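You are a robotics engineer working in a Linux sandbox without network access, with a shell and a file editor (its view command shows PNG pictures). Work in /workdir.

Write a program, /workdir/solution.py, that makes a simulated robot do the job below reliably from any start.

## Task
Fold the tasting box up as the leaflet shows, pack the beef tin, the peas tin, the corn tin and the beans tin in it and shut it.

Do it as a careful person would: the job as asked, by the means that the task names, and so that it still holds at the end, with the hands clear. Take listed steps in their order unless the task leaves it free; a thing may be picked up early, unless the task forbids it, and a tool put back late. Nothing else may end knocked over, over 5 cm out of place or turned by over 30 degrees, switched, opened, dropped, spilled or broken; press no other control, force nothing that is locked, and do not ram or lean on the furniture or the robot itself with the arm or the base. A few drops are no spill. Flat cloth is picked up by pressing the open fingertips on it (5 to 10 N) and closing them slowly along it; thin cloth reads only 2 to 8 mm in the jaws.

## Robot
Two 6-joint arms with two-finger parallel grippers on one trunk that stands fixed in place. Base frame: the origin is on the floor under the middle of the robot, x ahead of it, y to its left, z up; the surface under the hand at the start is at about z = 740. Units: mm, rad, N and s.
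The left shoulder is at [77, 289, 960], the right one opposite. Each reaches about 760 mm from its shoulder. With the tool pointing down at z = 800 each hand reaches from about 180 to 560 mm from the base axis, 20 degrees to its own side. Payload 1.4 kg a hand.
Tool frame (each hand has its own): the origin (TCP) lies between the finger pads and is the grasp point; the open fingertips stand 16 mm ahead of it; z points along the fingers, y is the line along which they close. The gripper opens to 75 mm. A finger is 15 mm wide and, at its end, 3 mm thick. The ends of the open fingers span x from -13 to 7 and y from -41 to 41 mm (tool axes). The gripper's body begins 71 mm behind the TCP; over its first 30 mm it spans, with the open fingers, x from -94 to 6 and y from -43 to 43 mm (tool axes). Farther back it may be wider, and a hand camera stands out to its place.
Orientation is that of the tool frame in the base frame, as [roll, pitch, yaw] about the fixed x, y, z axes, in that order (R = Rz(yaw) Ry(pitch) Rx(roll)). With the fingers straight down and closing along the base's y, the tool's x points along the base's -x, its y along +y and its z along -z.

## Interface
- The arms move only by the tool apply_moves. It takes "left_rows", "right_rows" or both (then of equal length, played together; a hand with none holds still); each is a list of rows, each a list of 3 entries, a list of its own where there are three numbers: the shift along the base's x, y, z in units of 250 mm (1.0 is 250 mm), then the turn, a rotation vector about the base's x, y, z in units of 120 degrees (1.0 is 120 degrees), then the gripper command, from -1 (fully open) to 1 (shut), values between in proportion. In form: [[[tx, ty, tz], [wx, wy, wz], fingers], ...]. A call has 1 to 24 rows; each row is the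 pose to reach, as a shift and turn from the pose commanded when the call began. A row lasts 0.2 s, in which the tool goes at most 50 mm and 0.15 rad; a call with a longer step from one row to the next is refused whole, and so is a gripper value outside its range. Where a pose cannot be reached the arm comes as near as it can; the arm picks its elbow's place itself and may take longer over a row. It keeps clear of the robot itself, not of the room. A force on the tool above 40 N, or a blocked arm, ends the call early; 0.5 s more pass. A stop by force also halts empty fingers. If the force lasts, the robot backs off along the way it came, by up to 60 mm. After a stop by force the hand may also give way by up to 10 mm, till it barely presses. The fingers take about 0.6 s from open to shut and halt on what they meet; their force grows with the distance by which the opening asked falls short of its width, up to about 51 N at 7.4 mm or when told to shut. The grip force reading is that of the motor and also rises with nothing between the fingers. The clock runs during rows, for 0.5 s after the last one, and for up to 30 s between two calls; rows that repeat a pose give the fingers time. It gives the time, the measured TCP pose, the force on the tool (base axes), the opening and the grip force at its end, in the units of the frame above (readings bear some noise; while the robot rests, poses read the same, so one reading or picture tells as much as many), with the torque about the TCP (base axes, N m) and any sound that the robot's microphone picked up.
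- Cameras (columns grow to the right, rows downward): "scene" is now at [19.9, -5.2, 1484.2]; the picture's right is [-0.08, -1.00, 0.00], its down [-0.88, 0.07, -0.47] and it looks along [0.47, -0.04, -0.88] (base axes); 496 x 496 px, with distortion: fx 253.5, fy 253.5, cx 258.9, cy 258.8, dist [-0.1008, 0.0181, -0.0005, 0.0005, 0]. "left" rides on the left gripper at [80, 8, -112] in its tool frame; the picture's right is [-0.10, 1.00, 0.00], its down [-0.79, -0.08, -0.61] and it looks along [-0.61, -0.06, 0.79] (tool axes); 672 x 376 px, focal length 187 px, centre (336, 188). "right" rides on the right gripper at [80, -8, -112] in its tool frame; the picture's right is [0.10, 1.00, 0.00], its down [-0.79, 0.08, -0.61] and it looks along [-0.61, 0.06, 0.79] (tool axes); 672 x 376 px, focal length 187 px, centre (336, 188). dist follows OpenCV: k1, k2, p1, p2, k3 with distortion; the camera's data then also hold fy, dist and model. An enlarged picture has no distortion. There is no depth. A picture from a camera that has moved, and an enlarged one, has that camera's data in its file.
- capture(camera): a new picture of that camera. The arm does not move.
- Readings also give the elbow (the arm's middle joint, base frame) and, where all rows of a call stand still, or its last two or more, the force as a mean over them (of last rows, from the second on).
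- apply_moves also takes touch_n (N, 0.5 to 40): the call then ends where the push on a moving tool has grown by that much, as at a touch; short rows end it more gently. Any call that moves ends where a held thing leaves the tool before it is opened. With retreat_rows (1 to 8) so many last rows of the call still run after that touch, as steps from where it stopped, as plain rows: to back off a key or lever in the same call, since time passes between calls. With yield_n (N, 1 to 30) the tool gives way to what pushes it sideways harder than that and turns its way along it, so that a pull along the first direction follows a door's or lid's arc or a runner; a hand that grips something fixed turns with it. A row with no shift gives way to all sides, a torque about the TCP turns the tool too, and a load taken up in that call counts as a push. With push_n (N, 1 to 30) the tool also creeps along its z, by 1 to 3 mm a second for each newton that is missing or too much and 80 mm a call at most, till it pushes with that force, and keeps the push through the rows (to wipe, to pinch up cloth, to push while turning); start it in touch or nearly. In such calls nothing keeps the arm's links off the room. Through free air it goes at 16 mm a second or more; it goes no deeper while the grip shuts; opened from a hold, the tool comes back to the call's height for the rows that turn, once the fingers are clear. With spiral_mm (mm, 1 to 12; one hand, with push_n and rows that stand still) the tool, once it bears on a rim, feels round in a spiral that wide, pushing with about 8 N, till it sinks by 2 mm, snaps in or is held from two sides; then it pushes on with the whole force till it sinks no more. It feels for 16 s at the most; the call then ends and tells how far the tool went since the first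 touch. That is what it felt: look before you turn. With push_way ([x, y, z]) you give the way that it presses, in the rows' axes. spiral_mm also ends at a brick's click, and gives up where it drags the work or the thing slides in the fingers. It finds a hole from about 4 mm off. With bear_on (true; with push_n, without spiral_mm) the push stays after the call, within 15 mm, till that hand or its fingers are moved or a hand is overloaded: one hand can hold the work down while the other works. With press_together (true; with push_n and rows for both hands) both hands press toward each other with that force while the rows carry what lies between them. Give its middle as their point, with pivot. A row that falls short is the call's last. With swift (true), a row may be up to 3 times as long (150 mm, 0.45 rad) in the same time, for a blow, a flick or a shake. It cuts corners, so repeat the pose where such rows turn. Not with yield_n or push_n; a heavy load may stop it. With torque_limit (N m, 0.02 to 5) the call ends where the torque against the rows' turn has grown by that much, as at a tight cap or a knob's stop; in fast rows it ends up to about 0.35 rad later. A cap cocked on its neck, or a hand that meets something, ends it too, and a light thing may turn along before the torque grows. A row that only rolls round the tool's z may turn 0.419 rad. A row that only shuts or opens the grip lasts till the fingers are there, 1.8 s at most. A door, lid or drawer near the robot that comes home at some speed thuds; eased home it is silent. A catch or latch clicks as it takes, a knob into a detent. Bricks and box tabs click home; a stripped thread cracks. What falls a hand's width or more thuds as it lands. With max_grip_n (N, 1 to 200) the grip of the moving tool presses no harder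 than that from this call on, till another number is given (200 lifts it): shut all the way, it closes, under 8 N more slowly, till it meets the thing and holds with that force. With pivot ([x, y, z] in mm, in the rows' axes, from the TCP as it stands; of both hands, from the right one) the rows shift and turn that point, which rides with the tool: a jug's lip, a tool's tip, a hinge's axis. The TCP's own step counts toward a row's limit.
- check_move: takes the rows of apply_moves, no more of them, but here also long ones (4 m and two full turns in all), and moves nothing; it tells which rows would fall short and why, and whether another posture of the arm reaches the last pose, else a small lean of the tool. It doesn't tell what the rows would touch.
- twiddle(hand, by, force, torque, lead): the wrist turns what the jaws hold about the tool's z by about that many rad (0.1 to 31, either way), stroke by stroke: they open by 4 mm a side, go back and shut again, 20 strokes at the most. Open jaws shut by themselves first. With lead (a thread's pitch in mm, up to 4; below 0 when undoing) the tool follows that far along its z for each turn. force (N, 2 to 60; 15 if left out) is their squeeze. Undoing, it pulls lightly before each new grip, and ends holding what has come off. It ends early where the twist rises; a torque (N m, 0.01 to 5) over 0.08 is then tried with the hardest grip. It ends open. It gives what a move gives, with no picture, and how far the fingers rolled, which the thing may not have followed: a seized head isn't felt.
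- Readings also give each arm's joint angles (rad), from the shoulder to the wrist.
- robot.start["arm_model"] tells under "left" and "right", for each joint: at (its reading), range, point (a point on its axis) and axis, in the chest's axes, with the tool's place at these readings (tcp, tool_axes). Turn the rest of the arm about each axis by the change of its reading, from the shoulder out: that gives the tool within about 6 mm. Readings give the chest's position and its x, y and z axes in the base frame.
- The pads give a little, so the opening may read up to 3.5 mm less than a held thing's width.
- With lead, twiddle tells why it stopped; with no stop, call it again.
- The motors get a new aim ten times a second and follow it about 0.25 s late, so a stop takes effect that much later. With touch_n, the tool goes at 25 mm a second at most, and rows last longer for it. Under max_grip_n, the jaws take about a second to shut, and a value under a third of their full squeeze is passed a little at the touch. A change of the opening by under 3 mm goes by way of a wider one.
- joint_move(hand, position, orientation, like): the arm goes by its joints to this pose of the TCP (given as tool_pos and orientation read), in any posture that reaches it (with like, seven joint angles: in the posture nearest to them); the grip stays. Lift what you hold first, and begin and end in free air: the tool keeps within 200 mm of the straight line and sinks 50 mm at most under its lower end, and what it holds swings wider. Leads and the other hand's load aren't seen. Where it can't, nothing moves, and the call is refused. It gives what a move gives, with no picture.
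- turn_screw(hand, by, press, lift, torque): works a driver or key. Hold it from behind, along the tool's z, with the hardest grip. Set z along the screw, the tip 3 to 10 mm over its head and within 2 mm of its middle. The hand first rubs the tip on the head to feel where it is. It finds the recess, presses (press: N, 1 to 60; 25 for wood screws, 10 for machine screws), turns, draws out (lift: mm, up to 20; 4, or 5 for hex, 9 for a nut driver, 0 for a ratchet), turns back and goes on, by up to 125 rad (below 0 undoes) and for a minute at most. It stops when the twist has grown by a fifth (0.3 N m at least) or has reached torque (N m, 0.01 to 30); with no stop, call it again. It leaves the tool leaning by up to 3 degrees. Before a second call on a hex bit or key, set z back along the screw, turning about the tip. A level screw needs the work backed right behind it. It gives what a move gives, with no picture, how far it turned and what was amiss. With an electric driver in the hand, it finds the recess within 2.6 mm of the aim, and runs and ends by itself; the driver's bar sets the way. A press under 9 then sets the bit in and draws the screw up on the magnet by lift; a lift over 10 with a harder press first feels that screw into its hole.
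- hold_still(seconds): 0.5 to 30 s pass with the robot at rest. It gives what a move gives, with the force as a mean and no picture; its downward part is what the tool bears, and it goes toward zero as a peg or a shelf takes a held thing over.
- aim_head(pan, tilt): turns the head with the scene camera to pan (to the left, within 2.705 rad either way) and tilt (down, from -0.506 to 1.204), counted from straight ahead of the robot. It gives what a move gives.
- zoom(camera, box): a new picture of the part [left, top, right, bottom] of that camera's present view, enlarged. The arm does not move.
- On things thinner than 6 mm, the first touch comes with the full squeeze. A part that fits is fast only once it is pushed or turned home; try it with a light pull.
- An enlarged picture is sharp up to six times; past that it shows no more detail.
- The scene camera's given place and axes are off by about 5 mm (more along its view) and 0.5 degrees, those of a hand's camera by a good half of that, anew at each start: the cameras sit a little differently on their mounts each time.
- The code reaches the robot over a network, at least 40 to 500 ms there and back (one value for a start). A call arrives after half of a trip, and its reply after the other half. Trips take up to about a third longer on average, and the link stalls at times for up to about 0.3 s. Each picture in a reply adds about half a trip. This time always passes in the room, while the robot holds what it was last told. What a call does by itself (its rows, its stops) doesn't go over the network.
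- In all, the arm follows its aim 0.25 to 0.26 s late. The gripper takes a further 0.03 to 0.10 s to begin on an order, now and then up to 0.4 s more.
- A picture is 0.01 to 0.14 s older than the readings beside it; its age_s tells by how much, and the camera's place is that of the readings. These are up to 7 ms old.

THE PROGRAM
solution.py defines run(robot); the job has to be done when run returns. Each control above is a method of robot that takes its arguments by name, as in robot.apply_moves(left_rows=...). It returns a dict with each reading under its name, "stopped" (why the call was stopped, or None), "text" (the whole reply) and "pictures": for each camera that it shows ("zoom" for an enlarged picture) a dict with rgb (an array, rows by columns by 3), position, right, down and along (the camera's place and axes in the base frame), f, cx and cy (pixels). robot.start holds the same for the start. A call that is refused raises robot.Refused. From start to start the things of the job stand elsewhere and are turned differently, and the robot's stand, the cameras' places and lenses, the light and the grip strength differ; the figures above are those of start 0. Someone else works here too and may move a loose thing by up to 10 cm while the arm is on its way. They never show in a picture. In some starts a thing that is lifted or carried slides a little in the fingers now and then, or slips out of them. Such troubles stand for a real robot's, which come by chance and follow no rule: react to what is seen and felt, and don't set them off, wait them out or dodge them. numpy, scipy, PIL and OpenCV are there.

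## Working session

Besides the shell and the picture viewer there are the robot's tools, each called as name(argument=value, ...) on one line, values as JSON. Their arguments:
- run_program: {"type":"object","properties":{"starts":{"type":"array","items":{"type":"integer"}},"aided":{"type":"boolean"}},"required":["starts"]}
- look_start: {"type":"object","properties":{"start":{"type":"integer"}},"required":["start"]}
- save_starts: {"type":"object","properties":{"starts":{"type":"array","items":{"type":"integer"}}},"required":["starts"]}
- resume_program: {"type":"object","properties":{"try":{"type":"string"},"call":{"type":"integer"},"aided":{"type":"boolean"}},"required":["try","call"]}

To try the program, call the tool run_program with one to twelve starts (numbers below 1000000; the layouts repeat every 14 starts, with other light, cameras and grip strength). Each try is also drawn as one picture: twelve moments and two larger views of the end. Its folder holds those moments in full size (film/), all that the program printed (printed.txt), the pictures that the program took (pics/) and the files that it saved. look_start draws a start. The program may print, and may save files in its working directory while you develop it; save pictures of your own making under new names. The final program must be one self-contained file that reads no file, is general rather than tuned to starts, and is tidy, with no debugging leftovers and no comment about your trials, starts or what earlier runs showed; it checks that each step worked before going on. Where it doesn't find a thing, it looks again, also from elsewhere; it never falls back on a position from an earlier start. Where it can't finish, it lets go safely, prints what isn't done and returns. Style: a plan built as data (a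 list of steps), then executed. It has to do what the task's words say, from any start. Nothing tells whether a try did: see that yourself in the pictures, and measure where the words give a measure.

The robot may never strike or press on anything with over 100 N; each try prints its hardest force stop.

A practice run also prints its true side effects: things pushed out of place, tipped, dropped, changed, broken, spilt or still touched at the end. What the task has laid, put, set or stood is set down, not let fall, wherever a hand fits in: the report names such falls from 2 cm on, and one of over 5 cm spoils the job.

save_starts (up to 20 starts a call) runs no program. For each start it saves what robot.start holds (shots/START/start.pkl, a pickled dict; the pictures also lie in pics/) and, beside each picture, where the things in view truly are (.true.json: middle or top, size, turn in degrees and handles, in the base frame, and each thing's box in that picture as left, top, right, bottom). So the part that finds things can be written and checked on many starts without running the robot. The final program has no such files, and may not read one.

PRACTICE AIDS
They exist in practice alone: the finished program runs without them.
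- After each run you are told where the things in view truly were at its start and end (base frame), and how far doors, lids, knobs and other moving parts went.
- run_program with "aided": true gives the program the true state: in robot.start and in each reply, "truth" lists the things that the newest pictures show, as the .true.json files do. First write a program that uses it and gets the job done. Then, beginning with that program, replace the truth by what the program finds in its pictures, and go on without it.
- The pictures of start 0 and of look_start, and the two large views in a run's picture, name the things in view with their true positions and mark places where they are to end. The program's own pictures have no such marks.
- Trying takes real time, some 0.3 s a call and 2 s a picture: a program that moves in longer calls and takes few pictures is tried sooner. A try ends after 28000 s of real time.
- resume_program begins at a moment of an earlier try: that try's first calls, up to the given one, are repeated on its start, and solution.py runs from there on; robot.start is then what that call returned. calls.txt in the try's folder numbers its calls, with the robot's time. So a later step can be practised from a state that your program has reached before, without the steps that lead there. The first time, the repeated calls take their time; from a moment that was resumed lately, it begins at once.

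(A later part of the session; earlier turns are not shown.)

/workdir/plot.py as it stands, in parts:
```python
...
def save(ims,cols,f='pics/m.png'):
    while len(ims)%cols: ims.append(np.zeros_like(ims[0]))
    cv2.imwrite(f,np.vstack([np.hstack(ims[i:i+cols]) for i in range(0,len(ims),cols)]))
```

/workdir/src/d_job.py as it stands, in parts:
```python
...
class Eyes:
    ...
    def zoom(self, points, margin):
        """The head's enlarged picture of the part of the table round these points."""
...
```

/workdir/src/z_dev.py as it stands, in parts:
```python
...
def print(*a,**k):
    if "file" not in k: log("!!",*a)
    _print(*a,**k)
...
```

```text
truly, at the start (base frame, mm): tasting box middle [362.0, 69.0, 741.0], turned -96.0 degrees; beef tin middle [397.0, 423.0, 750.0], turned -14.0 degrees; tasting box inside top [364.0, 69.0, 743.0], turned -96.0 degrees; peas tin middle [481.0, 334.0, 750.0], turned -24.0 degrees; corn tin middle [393.0, -199.0, 750.0], turned 69.0 degrees; beans tin middle [522.0, -176.0, 750.0], turned -7.0 degrees; tasting box left front ear middle [274.0, 188.0, 741.0], turned to -0.0 degrees (shut 90.0, open 0.0); tasting box left side middle [374.0, 178.0, 741.0], turned to 0.0 degrees (shut 90.0, open 0.0); tasting box front wall middle [265.0, 79.0, 741.0], turned to -0.0 degrees (shut 90.0, open 0.0); tasting box left back ear middle [470.0, 168.0, 741.0], turned to 0.0 degrees (shut 90.0, open 0.0); tasting box wall top middle [238.0, 81.0, 741.0], turned to -0.0 degrees (shut 90.0, open 0.0); tasting box inner wall middle [212.0, 84.0, 741.0], turned to -0.0 degrees (shut 90.0, open 0.0); tasting box back wall middle [460.0, 59.0, 741.0], turned to -0.0 degrees (shut 90.0, open 0.0); tasting box left lid wing middle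 [565.0, 148.0, 741.0], turned to 0.0 degrees (shut 90.0, open 0.0); tasting box right front ear middle [252.0, -30.0, 741.0], turned to -0.0 degrees (shut 90.0, open 0.0); tasting box right side middle [351.0, -41.0, 741.0], turned to 0.0 degrees (shut 90.0, open 0.0)
truly, at the end (base frame, mm): tasting box middle [347.0, -13.0, 741.0], turned -87.0 degrees; beef tin middle [388.0, 24.0, 753.0], turned -87.0 degrees; peas tin middle [320.0, 24.0, 753.0], turned -88.0 degrees; beans tin middle [321.0, -51.0, 753.0], turned 93.0 degrees; cup bracket middle [559.0, -555.0, 744.0], turned -90.0 degrees; tasting box right side middle [351.0, -99.0, 765.0], turned to 89.2 degrees (shut 90.0, open 0.0); tasting box right lid wing middle [355.0, -94.0, 770.0], turned to 91.0 degrees (shut 90.0, open 0.0); catch beaker middle [616.0, -440.0, 779.0], turned -90.0 degrees; tasting box right front ear middle [279.0, -74.0, 765.0], turned to 89.6 degrees (shut 90.0, open 0.0); tasting box left side middle [342.0, 74.0, 765.0], turned to 89.2 degrees (shut 90.0, open 0.0); tasting box left lid wing middle [347.0, 66.0, 771.0], turned to 101.8 degrees (shut 90.0, open 0.0); tasting box left front ear middle [273.0, 41.0, 765.0], turned to 89.6 degrees (shut 90.0, open 0.0); tasting box right back ear middle [421.0, -69.0, 765.0], turned to 89.4 degrees (shut 90.0, open 0.0); tasting box wall top middle [276.0, -16.0, 789.0], turned to 89.1 degrees (shut 90.0, open 0.0); tasting box left back ear middle [414.0, 51.0, 765.0], turned to 89.4 degrees (shut 90.0, open 0.0)
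truly, parts that move: tasting box left front ear turns from 90 (shut) to 0 (open) degrees: -0 at the start, -38.2 to 134.2 on the way, 89.6 at the end; tasting box left side turns from 90 (shut) to 0 (open) degrees: 0 at the start, 0 to 149.7 on the way, 89.2 at the end; tasting box front wall turns from 90 (shut) to 0 (open) degrees: -0 at the start, -0 to 90.7 on the way, 89.4 at the end; tasting box left back ear turns from 90 (shut) to 0 (open) degrees: 0 at the start, -38.1 to 172 on the way, 89.4 at the end; tasting box wall top turns from 90 (shut) to 0 (open) degrees: -0 at the start, -0 to 94.2 on the way, 89.1 at the end; tasting box inner wall turns from 90 (shut) to 0 (open) degrees: -0 at the start, -0 to 102.5 on the way, 90 at the end; tasting box back wall turns from 90 (shut) to 0 (open) degrees: -0 at the start, -0.3 to 90.5 on the way, 87.4 at the end; tasting box left lid wing turns from 90 (shut) to 0 (open) degrees: 0 at the start, 0 to 172 on the way, 101.8 at the end
The box is folded, packed and shut.

start 116: the program ran to its end; ended at 1279 s after 771 calls; force stops 0; side effects: none; picture: runs/091_start116/film.png
truly, at the start (base frame, mm): tasting box middle [457.0, -46.0, 741.0], turned -125.0 degrees; beef tin middle [292.0, 147.0, 750.0], turned -72.0 degrees; tasting box inside top [459.0, -47.0, 743.0], turned -125.0 degrees; peas tin middle [520.0, 190.0, 750.0], turned 34.0 degrees; corn tin middle [252.0, -255.0, 750.0], turned 31.0 degrees; beans tin middle [458.0, -276.0, 750.0], turned -97.0 degrees; tasting box inner wall middle [333.0, 40.0, 741.0], turned to 0.0 degrees (shut 90.0, open 0.0); tasting box wall top middle [355.0, 25.0, 741.0], turned to -0.0 degrees (shut 90.0, open 0.0); tasting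 box front wall middle [377.0, 10.0, 741.0], turned to -0.0 degrees (shut 90.0, open 0.0); tasting box left front ear middle [438.0, 101.0, 741.0], turned to -0.0 degrees (shut 90.0, open 0.0); tasting box right front ear middle [312.0, -80.0, 741.0], turned to -0.0 degrees (shut 90.0, open 0.0); tasting box right side middle [394.0, -137.0, 741.0], turned to 0.0 degrees (shut 90.0, open 0.0); tasting box left side middle [520.0, 44.0, 741.0], turned to 0.0 degrees (shut 90.0, open 0.0); tasting box right back ear middle [475.0, -192.0, 741.0], turned to 0.0 degrees (shut 90.0, open 0.0); tasting box right lid wing middle [559.0, -238.0, 741.0], turned to 0.0 degrees (shut 90.0, open 0.0); tasting box back wall middle [538.0, -102.0, 741.0], turned to -0.0 degrees (shut 90.0, open 0.0)
truly, at the end (base frame, mm): tasting box middle [339.0, -10.0, 741.0], turned -89.0 degrees; beef tin middle [375.0, 25.0, 753.0], turned -89.0 degrees; tasting box inside top [340.0, -10.0, 743.0], turned -89.0 degrees; peas tin middle [313.0, 27.0, 753.0], turned -90.0 degrees; tasting box right side middle [340.0, -97.0, 765.0], turned to 89.9 degrees (shut 90.0, open 0.0); tasting box right lid wing middle [344.0, -92.0, 768.0], turned to 91.3 degrees (shut 90.0, open 0.0); tasting box left side middle [338.0, 77.0, 765.0], turned to 89.5 degrees (shut 90.0, open 0.0); tasting box right front ear middle [268.0, -68.0, 765.0], turned to 89.6 degrees (shut 90.0, open 0.0); catch beaker middle [616.0, -540.0, 779.0], turned -90.0 degrees; cup bracket middle [559.0, -655.0, 744.0], turned -90.0 degrees; tasting box left lid wing middle [343.0, 70.0, 768.0], turned to 95.2 degrees (shut 90.0, open 0.0); tasting box left front ear middle [267.0, 47.0, 765.0], turned to 89.6 degrees (shut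 90.0, open 0.0); tasting box right back ear middle [410.0, -69.0, 765.0], turned to 89.4 degrees (shut 90.0, open 0.0); tasting box left back ear middle [409.0, 51.0, 765.0], turned to 89.5 degrees (shut 90.0, open 0.0); tasting box wall top middle [268.0, -11.0, 789.0], turned to 89.6 degrees (shut 90.0, open 0.0)
truly, parts that move: tasting box inner wall turns from 90 (shut) to 0 (open) degrees: 0 at the start, 0 to 100.9 on the way, 89.5 at the end; tasting box wall top turns from 90 (shut) to 0 (open) degrees: -0 at the start, -0 to 98.2 on the way, 89.6 at the end; tasting box front wall turns from 90 (shut) to 0 (open) degrees: -0 at the start, -0 to 90.7 on the way, 89.4 at the end; tasting box left front ear turns from 90 (shut) to 0 (open) degrees: -0 at the start, -27.6 to 131.4 on the way, 89.6 at the end; tasting box right front ear turns from 90 (shut) to 0 (open) degrees: -0 at the start, -36.8 to 135.4 on the way, 89.6 at the end; tasting box right side turns from 90 (shut) to 0 (open) degrees: 0 at the start, 0 to 149.3 on the way, 89.9 at the end; tasting box left side turns from 90 (shut) to 0 (open) degrees: 0 at the start, 0 to 146.8 on the way, 89.5 at the end; tasting box right back ear turns from 90 (shut) to 0 (open) degrees: 0 at the start, -36.8 to 172 on the way, 89.4 at the end
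The box is folded, packed and shut.

start 117: the program ran to its end; ended at 1198 s after 746 calls; force stops 0; side effects: none; picture: runs/091_start117/film.png
truly, at the start (base frame, mm): tasting box middle [408.0, -23.0, 741.0], turned -102.0 degrees; beef tin middle [224.0, 186.0, 750.0], turned -104.0 degrees; tasting box inside top [410.0, -23.0, 743.0], turned -102.0 degrees; peas tin middle [476.0, 233.0, 750.0], turned 138.0 degrees; corn tin middle [229.0, -258.0, 750.0], turned -36.0 degrees; beans tin middle [447.0, -228.0, 750.0], turned 74.0 degrees; tasting box left front ear middle [333.0, 106.0, 741.0], turned to -0.0 degrees (shut 90.0, open 0.0); tasting box right side middle [385.0, -131.0, 741.0], turned to 0.0 degrees (shut 90.0, open 0.0); tasting box right back ear middle [480.0, -151.0, 741.0], turned to 0.0 degrees (shut 90.0, open 0.0); tasting box right front ear middle [287.0, -110.0, 741.0], turned to -0.0 degrees (shut 90.0, open 0.0); tasting box left side middle [431.0, 85.0, 741.0], turned to 0.0 degrees (shut 90.0, open 0.0); tasting box wall top middle [286.0, 3.0, 741.0], turned to -0.0 degrees (shut 90.0, open 0.0); tasting box inner wall middle [260.0, 9.0, 741.0], turned to 0.0 degrees (shut 90.0, open 0.0); tasting box front wall middle [312.0, -2.0, 741.0], turned to -0.0 degrees (shut 90.0, open 0.0); tasting box back wall middle [504.0, -43.0, 741.0], turned to -0.0 degrees (shut 90.0, open 0.0); tasting box right lid wing middle [576.0, -161.0, 741.0], turned to 0.0 degrees (shut 90.0, open 0.0)
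truly, at the end (base frame, mm): tasting box middle [335.0, -12.0, 741.0], turned -90.0 degrees; beef tin middle [375.0, 20.0, 753.0], turned -91.0 degrees; tasting box inside top [337.0, -12.0, 743.0], turned -90.0 degrees; peas tin middle [310.0, 21.0, 753.0], turned 90.0 degrees; corn tin middle [371.0, -51.0, 753.0], turned 88.0 degrees; catch beaker middle [566.0, -540.0, 779.0], turned -90.0 degrees; cup bracket middle [509.0, -655.0, 744.0], turned -90.0 degrees; tasting box right side middle [335.0, -99.0, 765.0], turned to 89.4 degrees (shut 90.0, open 0.0); tasting box right lid wing middle [340.0, -94.0, 769.0], turned to 91.2 degrees (shut 90.0, open 0.0); tasting box left side middle [335.0, 75.0, 765.0], turned to 89.4 degrees (shut 90.0, open 0.0); tasting box left lid wing middle [340.0, 68.0, 769.0], turned to 95.7 degrees (shut 90.0, open 0.0); tasting box right front ear middle [264.0, -70.0, 765.0], turned to 89.6 degrees (shut 90.0, open 0.0); tasting box left front ear middle [264.0, 45.0, 765.0], turned to 89.6 degrees (shut 90.0, open 0.0); tasting box right back ear middle [406.0, -72.0, 765.0], turned to 89.5 degrees (shut 90.0, open 0.0); tasting box left back ear middle [406.0, 48.0, 765.0], turned to 89.5 degrees (shut 90.0, open 0.0)
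truly, parts that move: tasting box left front ear turns from 90 (shut) to 0 (open) degrees: -0 at the start, -32.6 to 131.4 on the way, 89.6 at the end; tasting box right side turns from 90 (shut) to 0 (open) degrees: 0 at the start, 0 to 148.3 on the way, 89.4 at the end; tasting box right back ear turns from 90 (shut) to 0 (open) degrees: 0 at the start, -31.9 to 172 on the way, 89.5 at the end; tasting box right front ear turns from 90 (shut) to 0 (open) degrees: -0 at the start, -32 to 132.2 on the way, 89.6 at the end; tasting box left side turns from 90 (shut) to 0 (open) degrees: 0 at the start, -0.1 to 148.2 on the way, 89.4 at the end; tasting box wall top turns from 90 (shut) to 0 (open) degrees: -0 at the start, -0.1 to 98.4 on the way, 89.9 at the end; tasting box inner wall turns from 90 (shut) to 0 (open) degrees: 0 at the start, 0 to 104.8 on the way, 89.2 at the end; tasting box front wall turns from 90 (shut) to 0 (open) degrees: -0 at the start, -0 to 90.7 on the way, 89.4 at the end
The box is folded, packed and shut.

start 118: the program ran to its end; ended at 1389 s after 763 calls; force stops 0; side effects: none; picture: runs/091_start118/film.png
truly, at the start (base frame, mm): tasting box middle [378.0, -6.0, 741.0], turned -64.0 degrees; beef tin middle [325.0, 197.0, 750.0], turned -64.0 degrees; tasting box inside top [379.0, -5.0, 743.0], turned -64.0 degrees; peas tin middle [478.0, 287.0, 750.0], turned -142.0 degrees; corn tin middle [330.0, -266.0, 750.0], turned 105.0 degrees; beans tin middle [504.0, -197.0, 750.0], turned -30.0 degrees; tasting box right front ear middle [337.0, -149.0, 741.0], turned to -0.0 degrees (shut 90.0, open 0.0); tasting box right side middle [427.0, -105.0, 741.0], turned to 0.0 degrees (shut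 90.0, open 0.0); tasting box left back ear middle [416.0, 136.0, 741.0], turned to 0.0 degrees (shut 90.0, open 0.0); tasting box left side middle [329.0, 93.0, 741.0], turned to 0.0 degrees (shut 90.0, open 0.0); tasting box front wall middle [290.0, -49.0, 741.0], turned to -0.0 degrees (shut 90.0, open 0.0); tasting box wall top middle [266.0, -61.0, 741.0], turned to -0.0 degrees (shut 90.0, open 0.0); tasting box inner wall middle [242.0, -73.0, 741.0], turned to 0.0 degrees (shut 90.0, open 0.0); tasting box left lid wing middle [507.0, 169.0, 741.0], turned to 0.0 degrees (shut 90.0, open 0.0); tasting box left front ear middle [240.0, 48.0, 741.0], turned to -0.0 degrees (shut 90.0, open 0.0); tasting box right back ear middle [514.0, -62.0, 741.0], turned to 0.0 degrees (shut 90.0, open 0.0)
truly, at the end (base frame, mm): tasting box middle [344.0, 5.0, 741.0], turned -93.0 degrees; beef tin middle [384.0, 36.0, 753.0], turned -94.0 degrees; tasting box inside top [346.0, 5.0, 743.0], turned -93.0 degrees; peas tin middle [321.0, 42.0, 753.0], turned 86.0 degrees; beans tin middle [319.0, -30.0, 753.0], turned 86.0 degrees; cup bracket middle [559.0, -605.0, 744.0], turned -90.0 degrees; tasting box right side middle [340.0, -82.0, 765.0], turned to 89.5 degrees (shut 90.0, open 0.0); tasting box right lid wing middle [345.0, -77.0, 768.0], turned to 91.2 degrees (shut 90.0, open 0.0); catch beaker middle [616.0, -490.0, 779.0], turned -90.0 degrees; tasting box left side middle [349.0, 91.0, 765.0], turned to 89.5 degrees (shut 90.0, open 0.0); tasting box left lid wing middle [353.0, 84.0, 768.0], turned to 98.1 degrees (shut 90.0, open 0.0); tasting box right front ear middle [270.0, -49.0, 765.0], turned to 89.6 degrees (shut 90.0, open 0.0); tasting box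 left front ear middle [276.0, 66.0, 765.0], turned to 89.6 degrees (shut 90.0, open 0.0); tasting box right back ear middle [412.0, -59.0, 765.0], turned to 89.5 degrees (shut 90.0, open 0.0)
truly, parts that move: tasting box right front ear turns from 90 (shut) to 0 (open) degrees: -0 at the start, -39.1 to 132.1 on the way, 89.6 at the end; tasting box right side turns from 90 (shut) to 0 (open) degrees: 0 at the start, 0 to 149.9 on the way, 89.5 at the end; tasting box left back ear turns from 90 (shut) to 0 (open) degrees: 0 at the start, -32.9 to 172 on the way, 89.3 at the end; tasting box left side turns from 90 (shut) to 0 (open) degrees: 0 at the start, -0.1 to 148.4 on the way, 89.5 at the end; tasting box front wall turns from 90 (shut) to 0 (open) degrees: -0 at the start, -0 to 90.7 on the way, 89.4 at the end; tasting box wall top turns from 90 (shut) to 0 (open) degrees: -0 at the start, -0 to 95.8 on the way, 88.5 at the end; tasting box inner wall turns from 90 (shut) to 0 (open) degrees: 0 at the start, 0 to 105.6 on the way, 90.7 at the end; tasting box left lid wing turns from 90 (shut) to 0 (open) degrees: 0 at the start, 0 to 172 on the way, 98.1 at the end
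The box is folded, packed and shut.

start 119: the program ran to its end; ended at 1306 s after 761 calls; force stops 0; side effects: none; picture: runs/091_start119/film.png
truly, at the start (base frame, mm): tasting box middle [300.0, 17.0, 741.0], turned -74.0 degrees; beef tin middle [255.0, 240.0, 750.0], turned -165.0 degrees; tasting box inside top [302.0, 17.0, 743.0], turned -74.0 degrees; peas tin middle [360.0, 355.0, 750.0], turned 27.0 degrees; corn tin middle [300.0, -200.0, 750.0], turned -30.0 degrees; beans tin middle [518.0, -156.0, 750.0], turned 48.0 degrees; tasting box right side middle [330.0, -89.0, 741.0], turned to 0.0 degrees (shut 90.0, open 0.0); tasting box right front ear middle [234.0, -116.0, 741.0], turned to -0.0 degrees (shut 90.0, open 0.0); tasting box right back ear middle [424.0, -62.0, 741.0], turned to 0.0 degrees (shut 90.0, open 0.0); tasting box front wall middle [206.0, -10.0, 741.0], turned to -0.0 degrees (shut 90.0, open 0.0); tasting box wall top middle [180.0, -17.0, 741.0], turned to -0.0 degrees (shut 90.0, open 0.0); tasting box back wall middle [394.0, 44.0, 741.0], turned to -0.0 degrees (shut 90.0, open 0.0); tasting box inner wall middle [155.0, -24.0, 741.0], turned to -0.0 degrees (shut 90.0, open 0.0); tasting box left side middle [270.0, 123.0, 741.0], turned to 0.0 degrees (shut 90.0, open 0.0); tasting box left back ear middle [364.0, 149.0, 741.0], turned to 0.0 degrees (shut 90.0, open 0.0); tasting box right lid wing middle [513.0, -27.0, 741.0], turned to 0.0 degrees (shut 90.0, open 0.0)
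truly, at the end (base frame, mm): tasting box middle [343.0, 3.0, 741.0], turned -89.0 degrees; beef tin middle [385.0, 39.0, 753.0], turned 91.0 degrees; tasting box inside top [345.0, 3.0, 743.0], turned -89.0 degrees; peas tin middle [320.0, 41.0, 753.0], turned -89.0 degrees; cup bracket middle [509.0, -605.0, 744.0], turned -90.0 degrees; catch beaker middle [566.0, -490.0, 779.0], turned -90.0 degrees; tasting box right side middle [345.0, -83.0, 765.0], turned to 89.5 degrees (shut 90.0, open 0.0); tasting box right lid wing middle [350.0, -78.0, 769.0], turned to 92.1 degrees (shut 90.0, open 0.0); tasting box left side middle [342.0, 90.0, 765.0], turned to 89.5 degrees (shut 90.0, open 0.0); tasting box right front ear middle [274.0, -56.0, 765.0], turned to 89.6 degrees (shut 90.0, open 0.0); tasting box left lid wing middle [347.0, 83.0, 769.0], turned to 98.9 degrees (shut 90.0, open 0.0); tasting box left front ear middle [271.0, 59.0, 765.0], turned to 89.6 degrees (shut 90.0, open 0.0); tasting box right back ear middle [416.0, -56.0, 765.0], turned to 89.5 degrees (shut 90.0, open 0.0); tasting box left back ear middle [413.0, 65.0, 765.0], turned to 89.6 degrees (shut 90.0, open 0.0); stand leg middle [681.0, -470.0, 813.0], turned 90.0 degrees
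truly, parts that move: tasting box right side turns from 90 (shut) to 0 (open) degrees: 0 at the start, 0 to 152.2 on the way, 89.5 at the end; tasting box right front ear turns from 90 (shut) to 0 (open) degrees: -0 at the start, -47.7 to 132.1 on the way, 89.6 at the end; tasting box right back ear turns from 90 (shut) to 0 (open) degrees: 0 at the start, -47.6 to 167.7 on the way, 89.5 at the end; tasting box front wall turns from 90 (shut) to 0 (open) degrees: -0 at the start, -0 to 90.6 on the way, 89.4 at the end; tasting box wall top turns from 90 (shut) to 0 (open) degrees: -0 at the start, -0 to 91.9 on the way, 87.9 at the end; tasting box back wall turns from 90 (shut) to 0 (open) degrees: -0 at the start, -1.6 to 90.5 on the way, 87.5 at the end; tasting box inner wall turns from 90 (shut) to 0 (open) degrees: -0 at the start, -0 to 102.2 on the way, 91.2 at the end; tasting box left side turns from 90 (shut) to 0 (open) degrees: 0 at the start, -0.1 to 148.2 on the way, 89.5 at the end
The box is folded, packed and shut.

start 120: the program ran to its end; ended at 1372 s after 789 calls; force stops 0; side effects: none; picture: runs/091_start120/film.png
truly, at the start (base frame, mm): tasting box middle [424.0, 60.0, 741.0], turned -120.0 degrees; beef tin middle [556.0, 295.0, 750.0], turned -176.0 degrees; tasting box inside top [425.0, 59.0, 743.0], turned -120.0 degrees; peas tin middle [413.0, 386.0, 750.0], turned -164.0 degrees; corn tin middle [317.0, -182.0, 750.0], turned 77.0 degrees; beans tin middle [485.0, -217.0, 750.0], turned 159.0 degrees; tasting box right side middle [369.0, -36.0, 741.0], turned to 0.0 degrees (shut 90.0, open 0.0); tasting box right front ear middle [283.0, 14.0, 741.0], turned to -0.0 degrees (shut 90.0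, open 0.0); tasting box right back ear middle [454.0, -84.0, 741.0], turned to 0.0 degrees (shut 90.0, open 0.0); tasting box front wall middle [339.0, 108.0, 741.0], turned to -0.0 degrees (shut 90.0, open 0.0); tasting box wall top middle [316.0, 121.0, 741.0], turned to -0.0 degrees (shut 90.0, open 0.0); tasting box back wall middle [509.0, 11.0, 741.0], turned to -0.0 degrees (shut 90.0, open 0.0); tasting box inner wall middle [293.0, 135.0, 741.0], turned to 0.0 degrees (shut 90.0, open 0.0); tasting box right lid wing middle [542.0, -123.0, 741.0], turned to 0.0 degrees (shut 90.0, open 0.0); tasting box lid middle [589.0, -35.0, 741.0], turned to 0.0 degrees (shut 90.0, open 0.0); tasting box left side middle [479.0, 155.0, 741.0], turned to 0.0 degrees (shut 90.0, open 0.0)
truly, at the end (base frame, mm): tasting box middle [345.0, -21.0, 741.0], turned -85.0 degrees; beef tin middle [385.0, 16.0, 753.0], turned 95.0 degrees; tasting box inside top [347.0, -21.0, 743.0], turned -85.0 degrees; peas tin middle [319.0, 11.0, 753.0], turned 95.0 degrees; corn tin middle [388.0, -54.0, 753.0], turned 94.0 degrees; tasting box right side middle [352.0, -108.0, 765.0], turned to 89.3 degrees (shut 90.0, open 0.0); tasting box right lid wing middle [356.0, -102.0, 770.0], turned to 91.8 degrees (shut 90.0, open 0.0); tasting box right front ear middle [279.0, -85.0, 765.0], turned to 89.6 degrees (shut 90.0, open 0.0); tasting box left side middle [338.0, 65.0, 765.0], turned to 90.0 degrees (shut 90.0, open 0.0); tasting box left lid wing middle [343.0, 58.0, 770.0], turned to 99.2 degrees (shut 90.0, open 0.0); cup bracket middle [609.0, -605.0, 744.0], turned -90.0 degrees; tasting box left front ear middle [270.0, 30.0, 765.0], turned to 89.6 degrees (shut 90.0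, open 0.0); tasting box right back ear middle [421.0, -76.0, 765.0], turned to 89.4 degrees (shut 90.0, open 0.0); tasting box wall top middle [275.0, -27.0, 789.0], turned to 89.4 degrees (shut 90.0, open 0.0); tasting box left back ear middle [411.0, 44.0, 765.0], turned to 89.4 degrees (shut 90.0, open 0.0); catch beaker middle [666.0, -490.0, 779.0], turned -90.0 degrees
truly, parts that move: tasting box right side turns from 90 (shut) to 0 (open) degrees: 0 at the start, 0 to 147.9 on the way, 89.3 at the end; tasting box right front ear turns from 90 (shut) to 0 (open) degrees: -0 at the start, -30.8 to 134.5 on the way, 89.6 at the end; tasting box right back ear turns from 90 (shut) to 0 (open) degrees: 0 at the start, -30.7 to 172 on the way, 89.4 at the end; tasting box front wall turns from 90 (shut) to 0 (open) degrees: -0 at the start, -0 to 90.7 on the way, 89.4 at the end; tasting box wall top turns from 90 (shut) to 0 (open) degrees: -0 at the start, -0.1 to 98.8 on the way, 89.4 at the end; tasting box back wall turns from 90 (shut) to 0 (open) degrees: -0 at the start, -1.5 to 90.5 on the way, 87.4 at the end; tasting box inner wall turns from 90 (shut) to 0 (open) degrees: 0 at the start, 0 to 109.7 on the way, 89.8 at the end; tasting box right lid wing turns from 90 (shut) to 0 (open) degrees: 0 at the start, 0 to 172 on the way, 91.8 at the end
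fold up the right side: the beef tin has been moved
The box is folded, packed and shut.

start 121: the program ran to its end; ended at 1235 s after 760 calls; force stops 0; side effects: none; picture: runs/091_start121/film.png
truly, at the start (base frame, mm): tasting box middle [453.0, 103.0, 741.0], turned -79.0 degrees; beef tin middle [384.0, 313.0, 750.0], turned 84.0 degrees; tasting box inside top [455.0, 103.0, 743.0], turned -79.0 degrees; peas tin middle [579.0, 364.0, 750.0], turned 95.0 degrees; corn tin middle [381.0, -211.0, 750.0], turned 140.0 degrees; beans tin middle [677.0, -217.0, 750.0], turned -61.0 degrees; tasting box left front ear middle [335.0, 193.0, 741.0], turned to -0.0 degrees (shut 90.0, open 0.0); tasting box left side middle [433.0, 211.0, 741.0], turned to 0.0 degrees (shut 90.0, open 0.0); tasting box right front ear middle [375.0, -23.0, 741.0], turned to -0.0 degrees (shut 90.0, open 0.0); tasting box inner wall middle [305.0, 75.0, 741.0], turned to -0.0 degrees (shut 90.0, open 0.0); tasting box wall top middle [331.0, 80.0, 741.0], turned to -0.0 degrees (shut 90.0, open 0.0); tasting box front wall middle [357.0, 85.0, 741.0], turned to -0.0 degrees (shut 90.0, open 0.0); tasting box left back ear middle [529.0, 229.0, 741.0], turned to 0.0 degrees (shut 90.0, open 0.0); tasting box right side middle [473.0, -5.0, 741.0], turned to 0.0 degrees (shut 90.0, open 0.0); tasting box back wall middle [549.0, 121.0, 741.0], turned to -0.0 degrees (shut 90.0, open 0.0); tasting box left lid wing middle [625.0, 237.0, 741.0], turned to 0.0 degrees (shut 90.0, open 0.0)
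truly, at the end (base frame, mm): tasting box middle [369.0, -2.0, 741.0], turned -93.0 degrees; beef tin middle [408.0, 31.0, 753.0], turned -93.0 degrees; peas tin middle [347.0, 34.0, 753.0], turned 86.0 degrees; corn tin middle [409.0, -41.0, 753.0], turned -93.0 degrees; tasting box right side middle [364.0, -89.0, 765.0], turned to 89.2 degrees (shut 90.0, open 0.0); tasting box right lid wing middle [368.0, -84.0, 770.0], turned to 90.7 degrees (shut 90.0, open 0.0); tasting box left side middle [374.0, 84.0, 765.0], turned to 89.2 degrees (shut 90.0, open 0.0); tasting box right front ear middle [295.0, -56.0, 765.0], turned to 89.6 degrees (shut 90.0, open 0.0); tasting box left lid wing middle [377.0, 77.0, 771.0], turned to 97.3 degrees (shut 90.0, open 0.0); tasting box left front ear middle [301.0, 59.0, 765.0], turned to 89.6 degrees (shut 90.0, open 0.0); tasting box right back ear middle [436.0, -67.0, 765.0], turned to 89.5 degrees (shut 90.0, open 0.0)
truly, parts that move: tasting box left front ear turns from 90 (shut) to 0 (open) degrees: -0 at the start, -43.3 to 132.7 on the way, 89.6 at the end; tasting box left side turns from 90 (shut) to 0 (open) degrees: 0 at the start, 0 to 150.9 on the way, 89.2 at the end; tasting box right front ear turns from 90 (shut) to 0 (open) degrees: -0 at the start, -23.8 to 129 on the way, 89.6 at the end; tasting box inner wall turns from 90 (shut) to 0 (open) degrees: -0 at the start, -0 to 107.4 on the way, 92.2 at the end; tasting box wall top turns from 90 (shut) to 0 (open) degrees: -0 at the start, -0 to 90.9 on the way, 86.9 at the end; tasting box front wall turns from 90 (shut) to 0 (open) degrees: -0 at the start, -0.1 to 90.6 on the way, 89.4 at the end; tasting box left back ear turns from 90 (shut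) to 0 (open) degrees: 0 at the start, -43.3 to 167.2 on the way, 89.3 at the end; tasting box right side turns from 90 (shut) to 0 (open) degrees: 0 at the start, -0.1 to 145.3 on the way, 89.2 at the end
The box is folded, packed and shut.

start 122: the program ran to its end; ended at 1269 s after 776 calls; force stops 0; side effects: none; picture: runs/091_start122/film.png
truly, at the start (base frame, mm): tasting box middle [403.0, 40.0, 741.0], turned -86.0 degrees; beef tin middle [214.0, 257.0, 750.0], turned 88.0 degrees; tasting box inside top [405.0, 40.0, 743.0], turned -86.0 degrees; peas tin middle [488.0, 292.0, 750.0], turned 14.0 degrees; corn tin middle [229.0, -272.0, 750.0], turned -59.0 degrees; beans tin middle [345.0, -193.0, 750.0], turned -159.0 degrees; tasting box right front ear middle [311.0, -77.0, 741.0], turned to -0.0 degrees (shut 90.0, open 0.0); tasting box left side middle [396.0, 150.0, 741.0], turned to 0.0 degrees (shut 90.0, open 0.0); tasting box left front ear middle [296.0, 143.0, 741.0], turned to -0.0 degrees (shut 90.0, open 0.0); tasting box right side middle [410.0, -70.0, 741.0], turned to 0.0 degrees (shut 90.0, open 0.0); tasting box front wall middle [306.0, 33.0, 741.0], turned to -0.0 degrees (shut 90.0, open 0.0); tasting box wall top middle [279.0, 31.0, 741.0], turned to -0.0 degrees (shut 90.0, open 0.0); tasting box inner wall middle [252.0, 30.0, 741.0], turned to 0.0 degrees (shut 90.0, open 0.0); tasting box left back ear middle [493.0, 156.0, 741.0], turned to 0.0 degrees (shut 90.0, open 0.0); tasting box right back ear middle [507.0, -63.0, 741.0], turned to 0.0 degrees (shut 90.0, open 0.0); tasting box back wall middle [501.0, 46.0, 741.0], turned to -0.0 degrees (shut 90.0, open 0.0)
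truly, at the end (base frame, mm): tasting box middle [343.0, -5.0, 741.0], turned -89.0 degrees; beef tin middle [384.0, 31.0, 753.0], turned 90.0 degrees; peas tin middle [319.0, 33.0, 753.0], turned -90.0 degrees; cup bracket middle [509.0, -605.0, 744.0], turned -90.0 degrees; catch beaker middle [566.0, -490.0, 779.0], turned -90.0 degrees; tasting box right side middle [344.0, -92.0, 765.0], turned to 89.3 degrees (shut 90.0, open 0.0); tasting box right lid wing middle [348.0, -87.0, 770.0], turned to 90.5 degrees (shut 90.0, open 0.0); tasting box left side middle [342.0, 82.0, 765.0], turned to 89.2 degrees (shut 90.0, open 0.0); tasting box left lid wing middle [346.0, 74.0, 770.0], turned to 98.9 degrees (shut 90.0, open 0.0); tasting box right front ear middle [273.0, -63.0, 765.0], turned to 89.6 degrees (shut 90.0, open 0.0); tasting box left front ear middle [272.0, 52.0, 765.0], turned to 89.6 degrees (shut 90.0, open 0.0); tasting box right back ear middle [415.0, -65.0, 765.0], turned to 89.5 degrees (shut 90.0, open 0.0); tasting box left back ear middle [413.0, 56.0, 765.0], turned to 89.5 degrees (shut 90.0, open 0.0); stand leg middle [681.0, -470.0, 813.0], turned 90.0 degrees
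truly, parts that move: tasting box right front ear turns from 90 (shut) to 0 (open) degrees: -0 at the start, -36.5 to 133.1 on the way, 89.6 at the end; tasting box left side turns from 90 (shut) to 0 (open) degrees: 0 at the start, 0 to 148.5 on the way, 89.2 at the end; tasting box left front ear turns from 90 (shut) to 0 (open) degrees: -0 at the start, -33.9 to 132.9 on the way, 89.6 at the end; tasting box right side turns from 90 (shut) to 0 (open) degrees: 0 at the start, 0 to 149.3 on the way, 89.3 at the end; tasting box front wall turns from 90 (shut) to 0 (open) degrees: -0 at the start, -0.1 to 90.7 on the way, 89.4 at the end; tasting box wall top turns from 90 (shut) to 0 (open) degrees: -0 at the start, -0 to 91.2 on the way, 85.8 at the end; tasting box inner wall turns from 90 (shut) to 0 (open) degrees: 0 at the start, 0 to 109.4 on the way, 93.3 at the end; tasting box left back ear turns from 90 (shut) to 0 (open) degrees: 0 at the start, -33.9 to 172 on the way, 89.5 at the end
The box is folded, packed and shut.

start 124: the program ran to its end; ended at 1414 s after 886 calls; force stops 0; side effects: none; picture: runs/091_start124/film.png
truly, at the start (base frame, mm): tasting box middle [359.0, -40.0, 741.0], turned -122.0 degrees; beef tin middle [302.0, 225.0, 750.0], turned 123.0 degrees; tasting box inside top [361.0, -41.0, 743.0], turned -122.0 degrees; peas tin middle [208.0, 166.0, 750.0], turned -20.0 degrees; corn tin middle [252.0, -241.0, 750.0], turned -32.0 degrees; beans tin middle [357.0, -262.0, 750.0], turned 116.0 degrees; tasting box left front ear middle [332.0, 106.0, 741.0], turned to -0.0 degrees (shut 90.0, open 0.0); tasting box front wall middle [276.0, 11.0, 741.0], turned to -0.0 degrees (shut 90.0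, open 0.0); tasting box wall top middle [253.0, 25.0, 741.0], turned to -0.0 degrees (shut 90.0, open 0.0); tasting box left side middle [417.0, 53.0, 741.0], turned to 0.0 degrees (shut 90.0, open 0.0); tasting box inner wall middle [231.0, 39.0, 741.0], turned to 0.0 degrees (shut 90.0, open 0.0); tasting box right side middle [302.0, -134.0, 741.0], turned to 0.0 degrees (shut 90.0, open 0.0); tasting box right back ear middle [384.0, -185.0, 741.0], turned to 0.0 degrees (shut 90.0, open 0.0); tasting box right front ear middle [217.0, -82.0, 741.0], turned to -0.0 degrees (shut 90.0, open 0.0); tasting box back wall middle [443.0, -92.0, 741.0], turned to -0.0 degrees (shut 90.0, open 0.0); tasting box left back ear middle [500.0, 2.0, 741.0], turned to 0.0 degrees (shut 90.0, open 0.0)
truly, at the end (base frame, mm): tasting box middle [344.0, -3.0, 741.0], turned -95.0 degrees; beef tin middle [388.0, 29.0, 753.0], turned 85.0 degrees; tasting box inside top [346.0, -3.0, 743.0], turned -95.0 degrees; peas tin middle [324.0, 35.0, 753.0], turned -95.0 degrees; catch beaker middle [566.0, -540.0, 779.0], turned -90.0 degrees; cup bracket middle [509.0, -655.0, 744.0], turned -90.0 degrees; tasting box left side middle [351.0, 83.0, 765.0], turned to 89.6 degrees (shut 90.0, open 0.0); tasting box right side middle [337.0, -89.0, 765.0], turned to 89.6 degrees (shut 90.0, open 0.0); tasting box left lid wing middle [356.0, 77.0, 768.0], turned to 93.5 degrees (shut 90.0, open 0.0); tasting box right lid wing middle [343.0, -85.0, 768.0], turned to 90.8 degrees (shut 90.0, open 0.0); tasting box left front ear middle [278.0, 60.0, 765.0], turned to 89.6 degrees (shut 90.0, open 0.0); tasting box right front ear middle [269.0, -55.0, 765.0], turned to 89.6 degrees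 (shut 90.0, open 0.0); tasting box right back ear middle [410.0, -69.0, 765.0], turned to 89.5 degrees (shut 90.0, open 0.0); tasting box left back ear middle [420.0, 51.0, 765.0], turned to 89.4 degrees (shut 90.0, open 0.0)
truly, parts that move: tasting box left front ear turns from 90 (shut) to 0 (open) degrees: -0 at the start, -31.7 to 131.4 on the way, 89.6 at the end; tasting box front wall turns from 90 (shut) to 0 (open) degrees: -0 at the start, -0 to 90.7 on the way, 89.4 at the end; tasting box wall top turns from 90 (shut) to 0 (open) degrees: -0 at the start, -0 to 98.2 on the way, 90.1 at the end; tasting box left side turns from 90 (shut) to 0 (open) degrees: 0 at the start, 0 to 148.1 on the way, 89.6 at the end; tasting box inner wall turns from 90 (shut) to 0 (open) degrees: 0 at the start, 0 to 97.6 on the way, 89 at the end; tasting box right side turns from 90 (shut) to 0 (open) degrees: 0 at the start, 0 to 149.9 on the way, 89.6 at the end; tasting box right back ear turns from 90 (shut) to 0 (open) degrees: 0 at the start, -38.4 to 172 on the way, 89.5 at the end; tasting box right front ear turns from 90 (shut) to 0 (open) degrees: -0 at the start, -38.5 to 134.4 on the way, 89.6 at the end
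fold up the right side: the box and the tins will not stay where they are slid
The box is folded, packed and shut.
```

```bash
cd /workdir; cat > ends.py <<'EOF'
from PIL import Image, ImageDraw
import glob,sys
ds=sorted(glob.glob('runs/%s_start*'%sys.argv[1]))
im=Image.new('RGB',(480*3,240*((len(ds)+2)//3)))
for i,d in enumerate(ds):
    key=lambda f:int(f.split('/')[-1].split('_')[0])
    z=sorted(glob.glob(d+'/pics/*zoom.png'),key=key)[-1]
    f=sorted(glob.glob(d+'/film/*.png'))[-1]
    a=Image.open(z).resize((240,240),Image.LANCZOS); b=Image.open(f).crop((210,80,430,240)).resize((240,175),Image.LANCZOS)
    x,y=480*(i%3),240*(i//3); im.paste(a,(x,y)); im.paste(b,(x+240,y+30)); ImageDraw.Draw(im).text((x+250,y+8),d[-8:],fill='white')
im.save('v.png')
EOF
python3 ends.py 091
```

```text
(no output)
```

View /workdir/v.png

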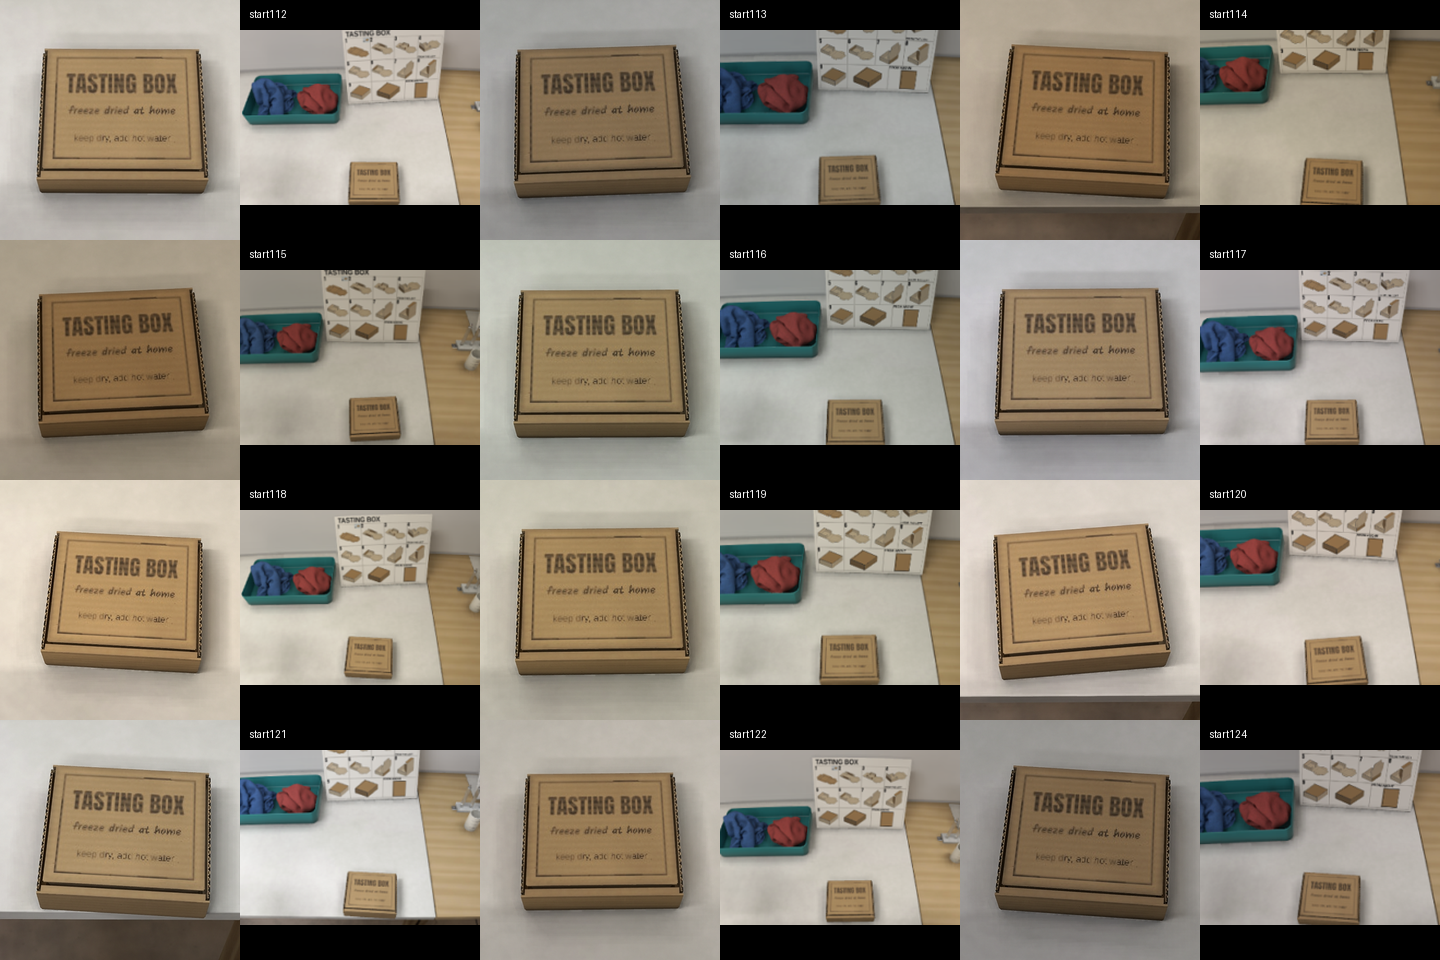

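```bash
cd /workdir; cat > packed.py <<'EOF'
from PIL import Image, ImageDraw
import glob,sys
ds=sorted(glob.glob('runs/%s_start*'%sys.argv[1]))
im=Image.new('RGB',(230*6,230*((len(ds)+5)//6)))
key=lambda f:int(f.split('/')[-1].split('_')[0])
for i,d in enumerate(ds):
    z=sorted(glob.glob(d+'/pics/*zoom.png'),key=key)[-int(sys.argv[2])]
    x,y=230*(i%6),230*(i//6); im.paste(Image.open(z).resize((230,230),Image.LANCZOS),(x,y)); ImageDraw.Draw(im).text((x+4,y+4),d[-3:],fill='red')
im.save('v.png')
EOF
python3 packed.py 091 7; python3 - <<'EOF'
from PIL import Image, ImageDraw
import glob
key=lambda f:int(f.split('/')[-1].split('_')[0])
fs=[f for f in sorted(glob.glob('/workdir/runs/091_start124/pics/*.png'),key=key) if 60<key(f)<400]
print(' '.join(f.split('/')[-1][:-4] for f in fs))
fs=[f for f in fs if 'scene' in f]
fs=fs[:15]
im=Image.new('RGB',(400*3,200*5))
for i,f in enumerate(fs): im.paste(Image.open(f).crop((110,170,410,320)).resize((400,200),Image.LANCZOS),(400*(i%3),200*(i//3))); ImageDraw.Draw(im).text((400*(i%3)+4,200*(i//3)+4),str(key(f)),fill='red')
im.save('/workdir/v2.png')
EOF
```

```text
062_right 064_right 066_right 069_right 071_right 073_right 076_right 078_right 081_right 083_right 087_zoom 088_scene 097_zoom 098_zoom 099_zoom 101_left 113_zoom 116_right 127_zoom 130_left 141_zoom 162_zoom 184_zoom 205_zoom 225_zoom 247_zoom 267_zoom 288_zoom 289_zoom 293_zoom 308_zoom 313_zoom 328_zoom 332_zoom 356_zoom 360_zoom 375_zoom 380_zoom
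```

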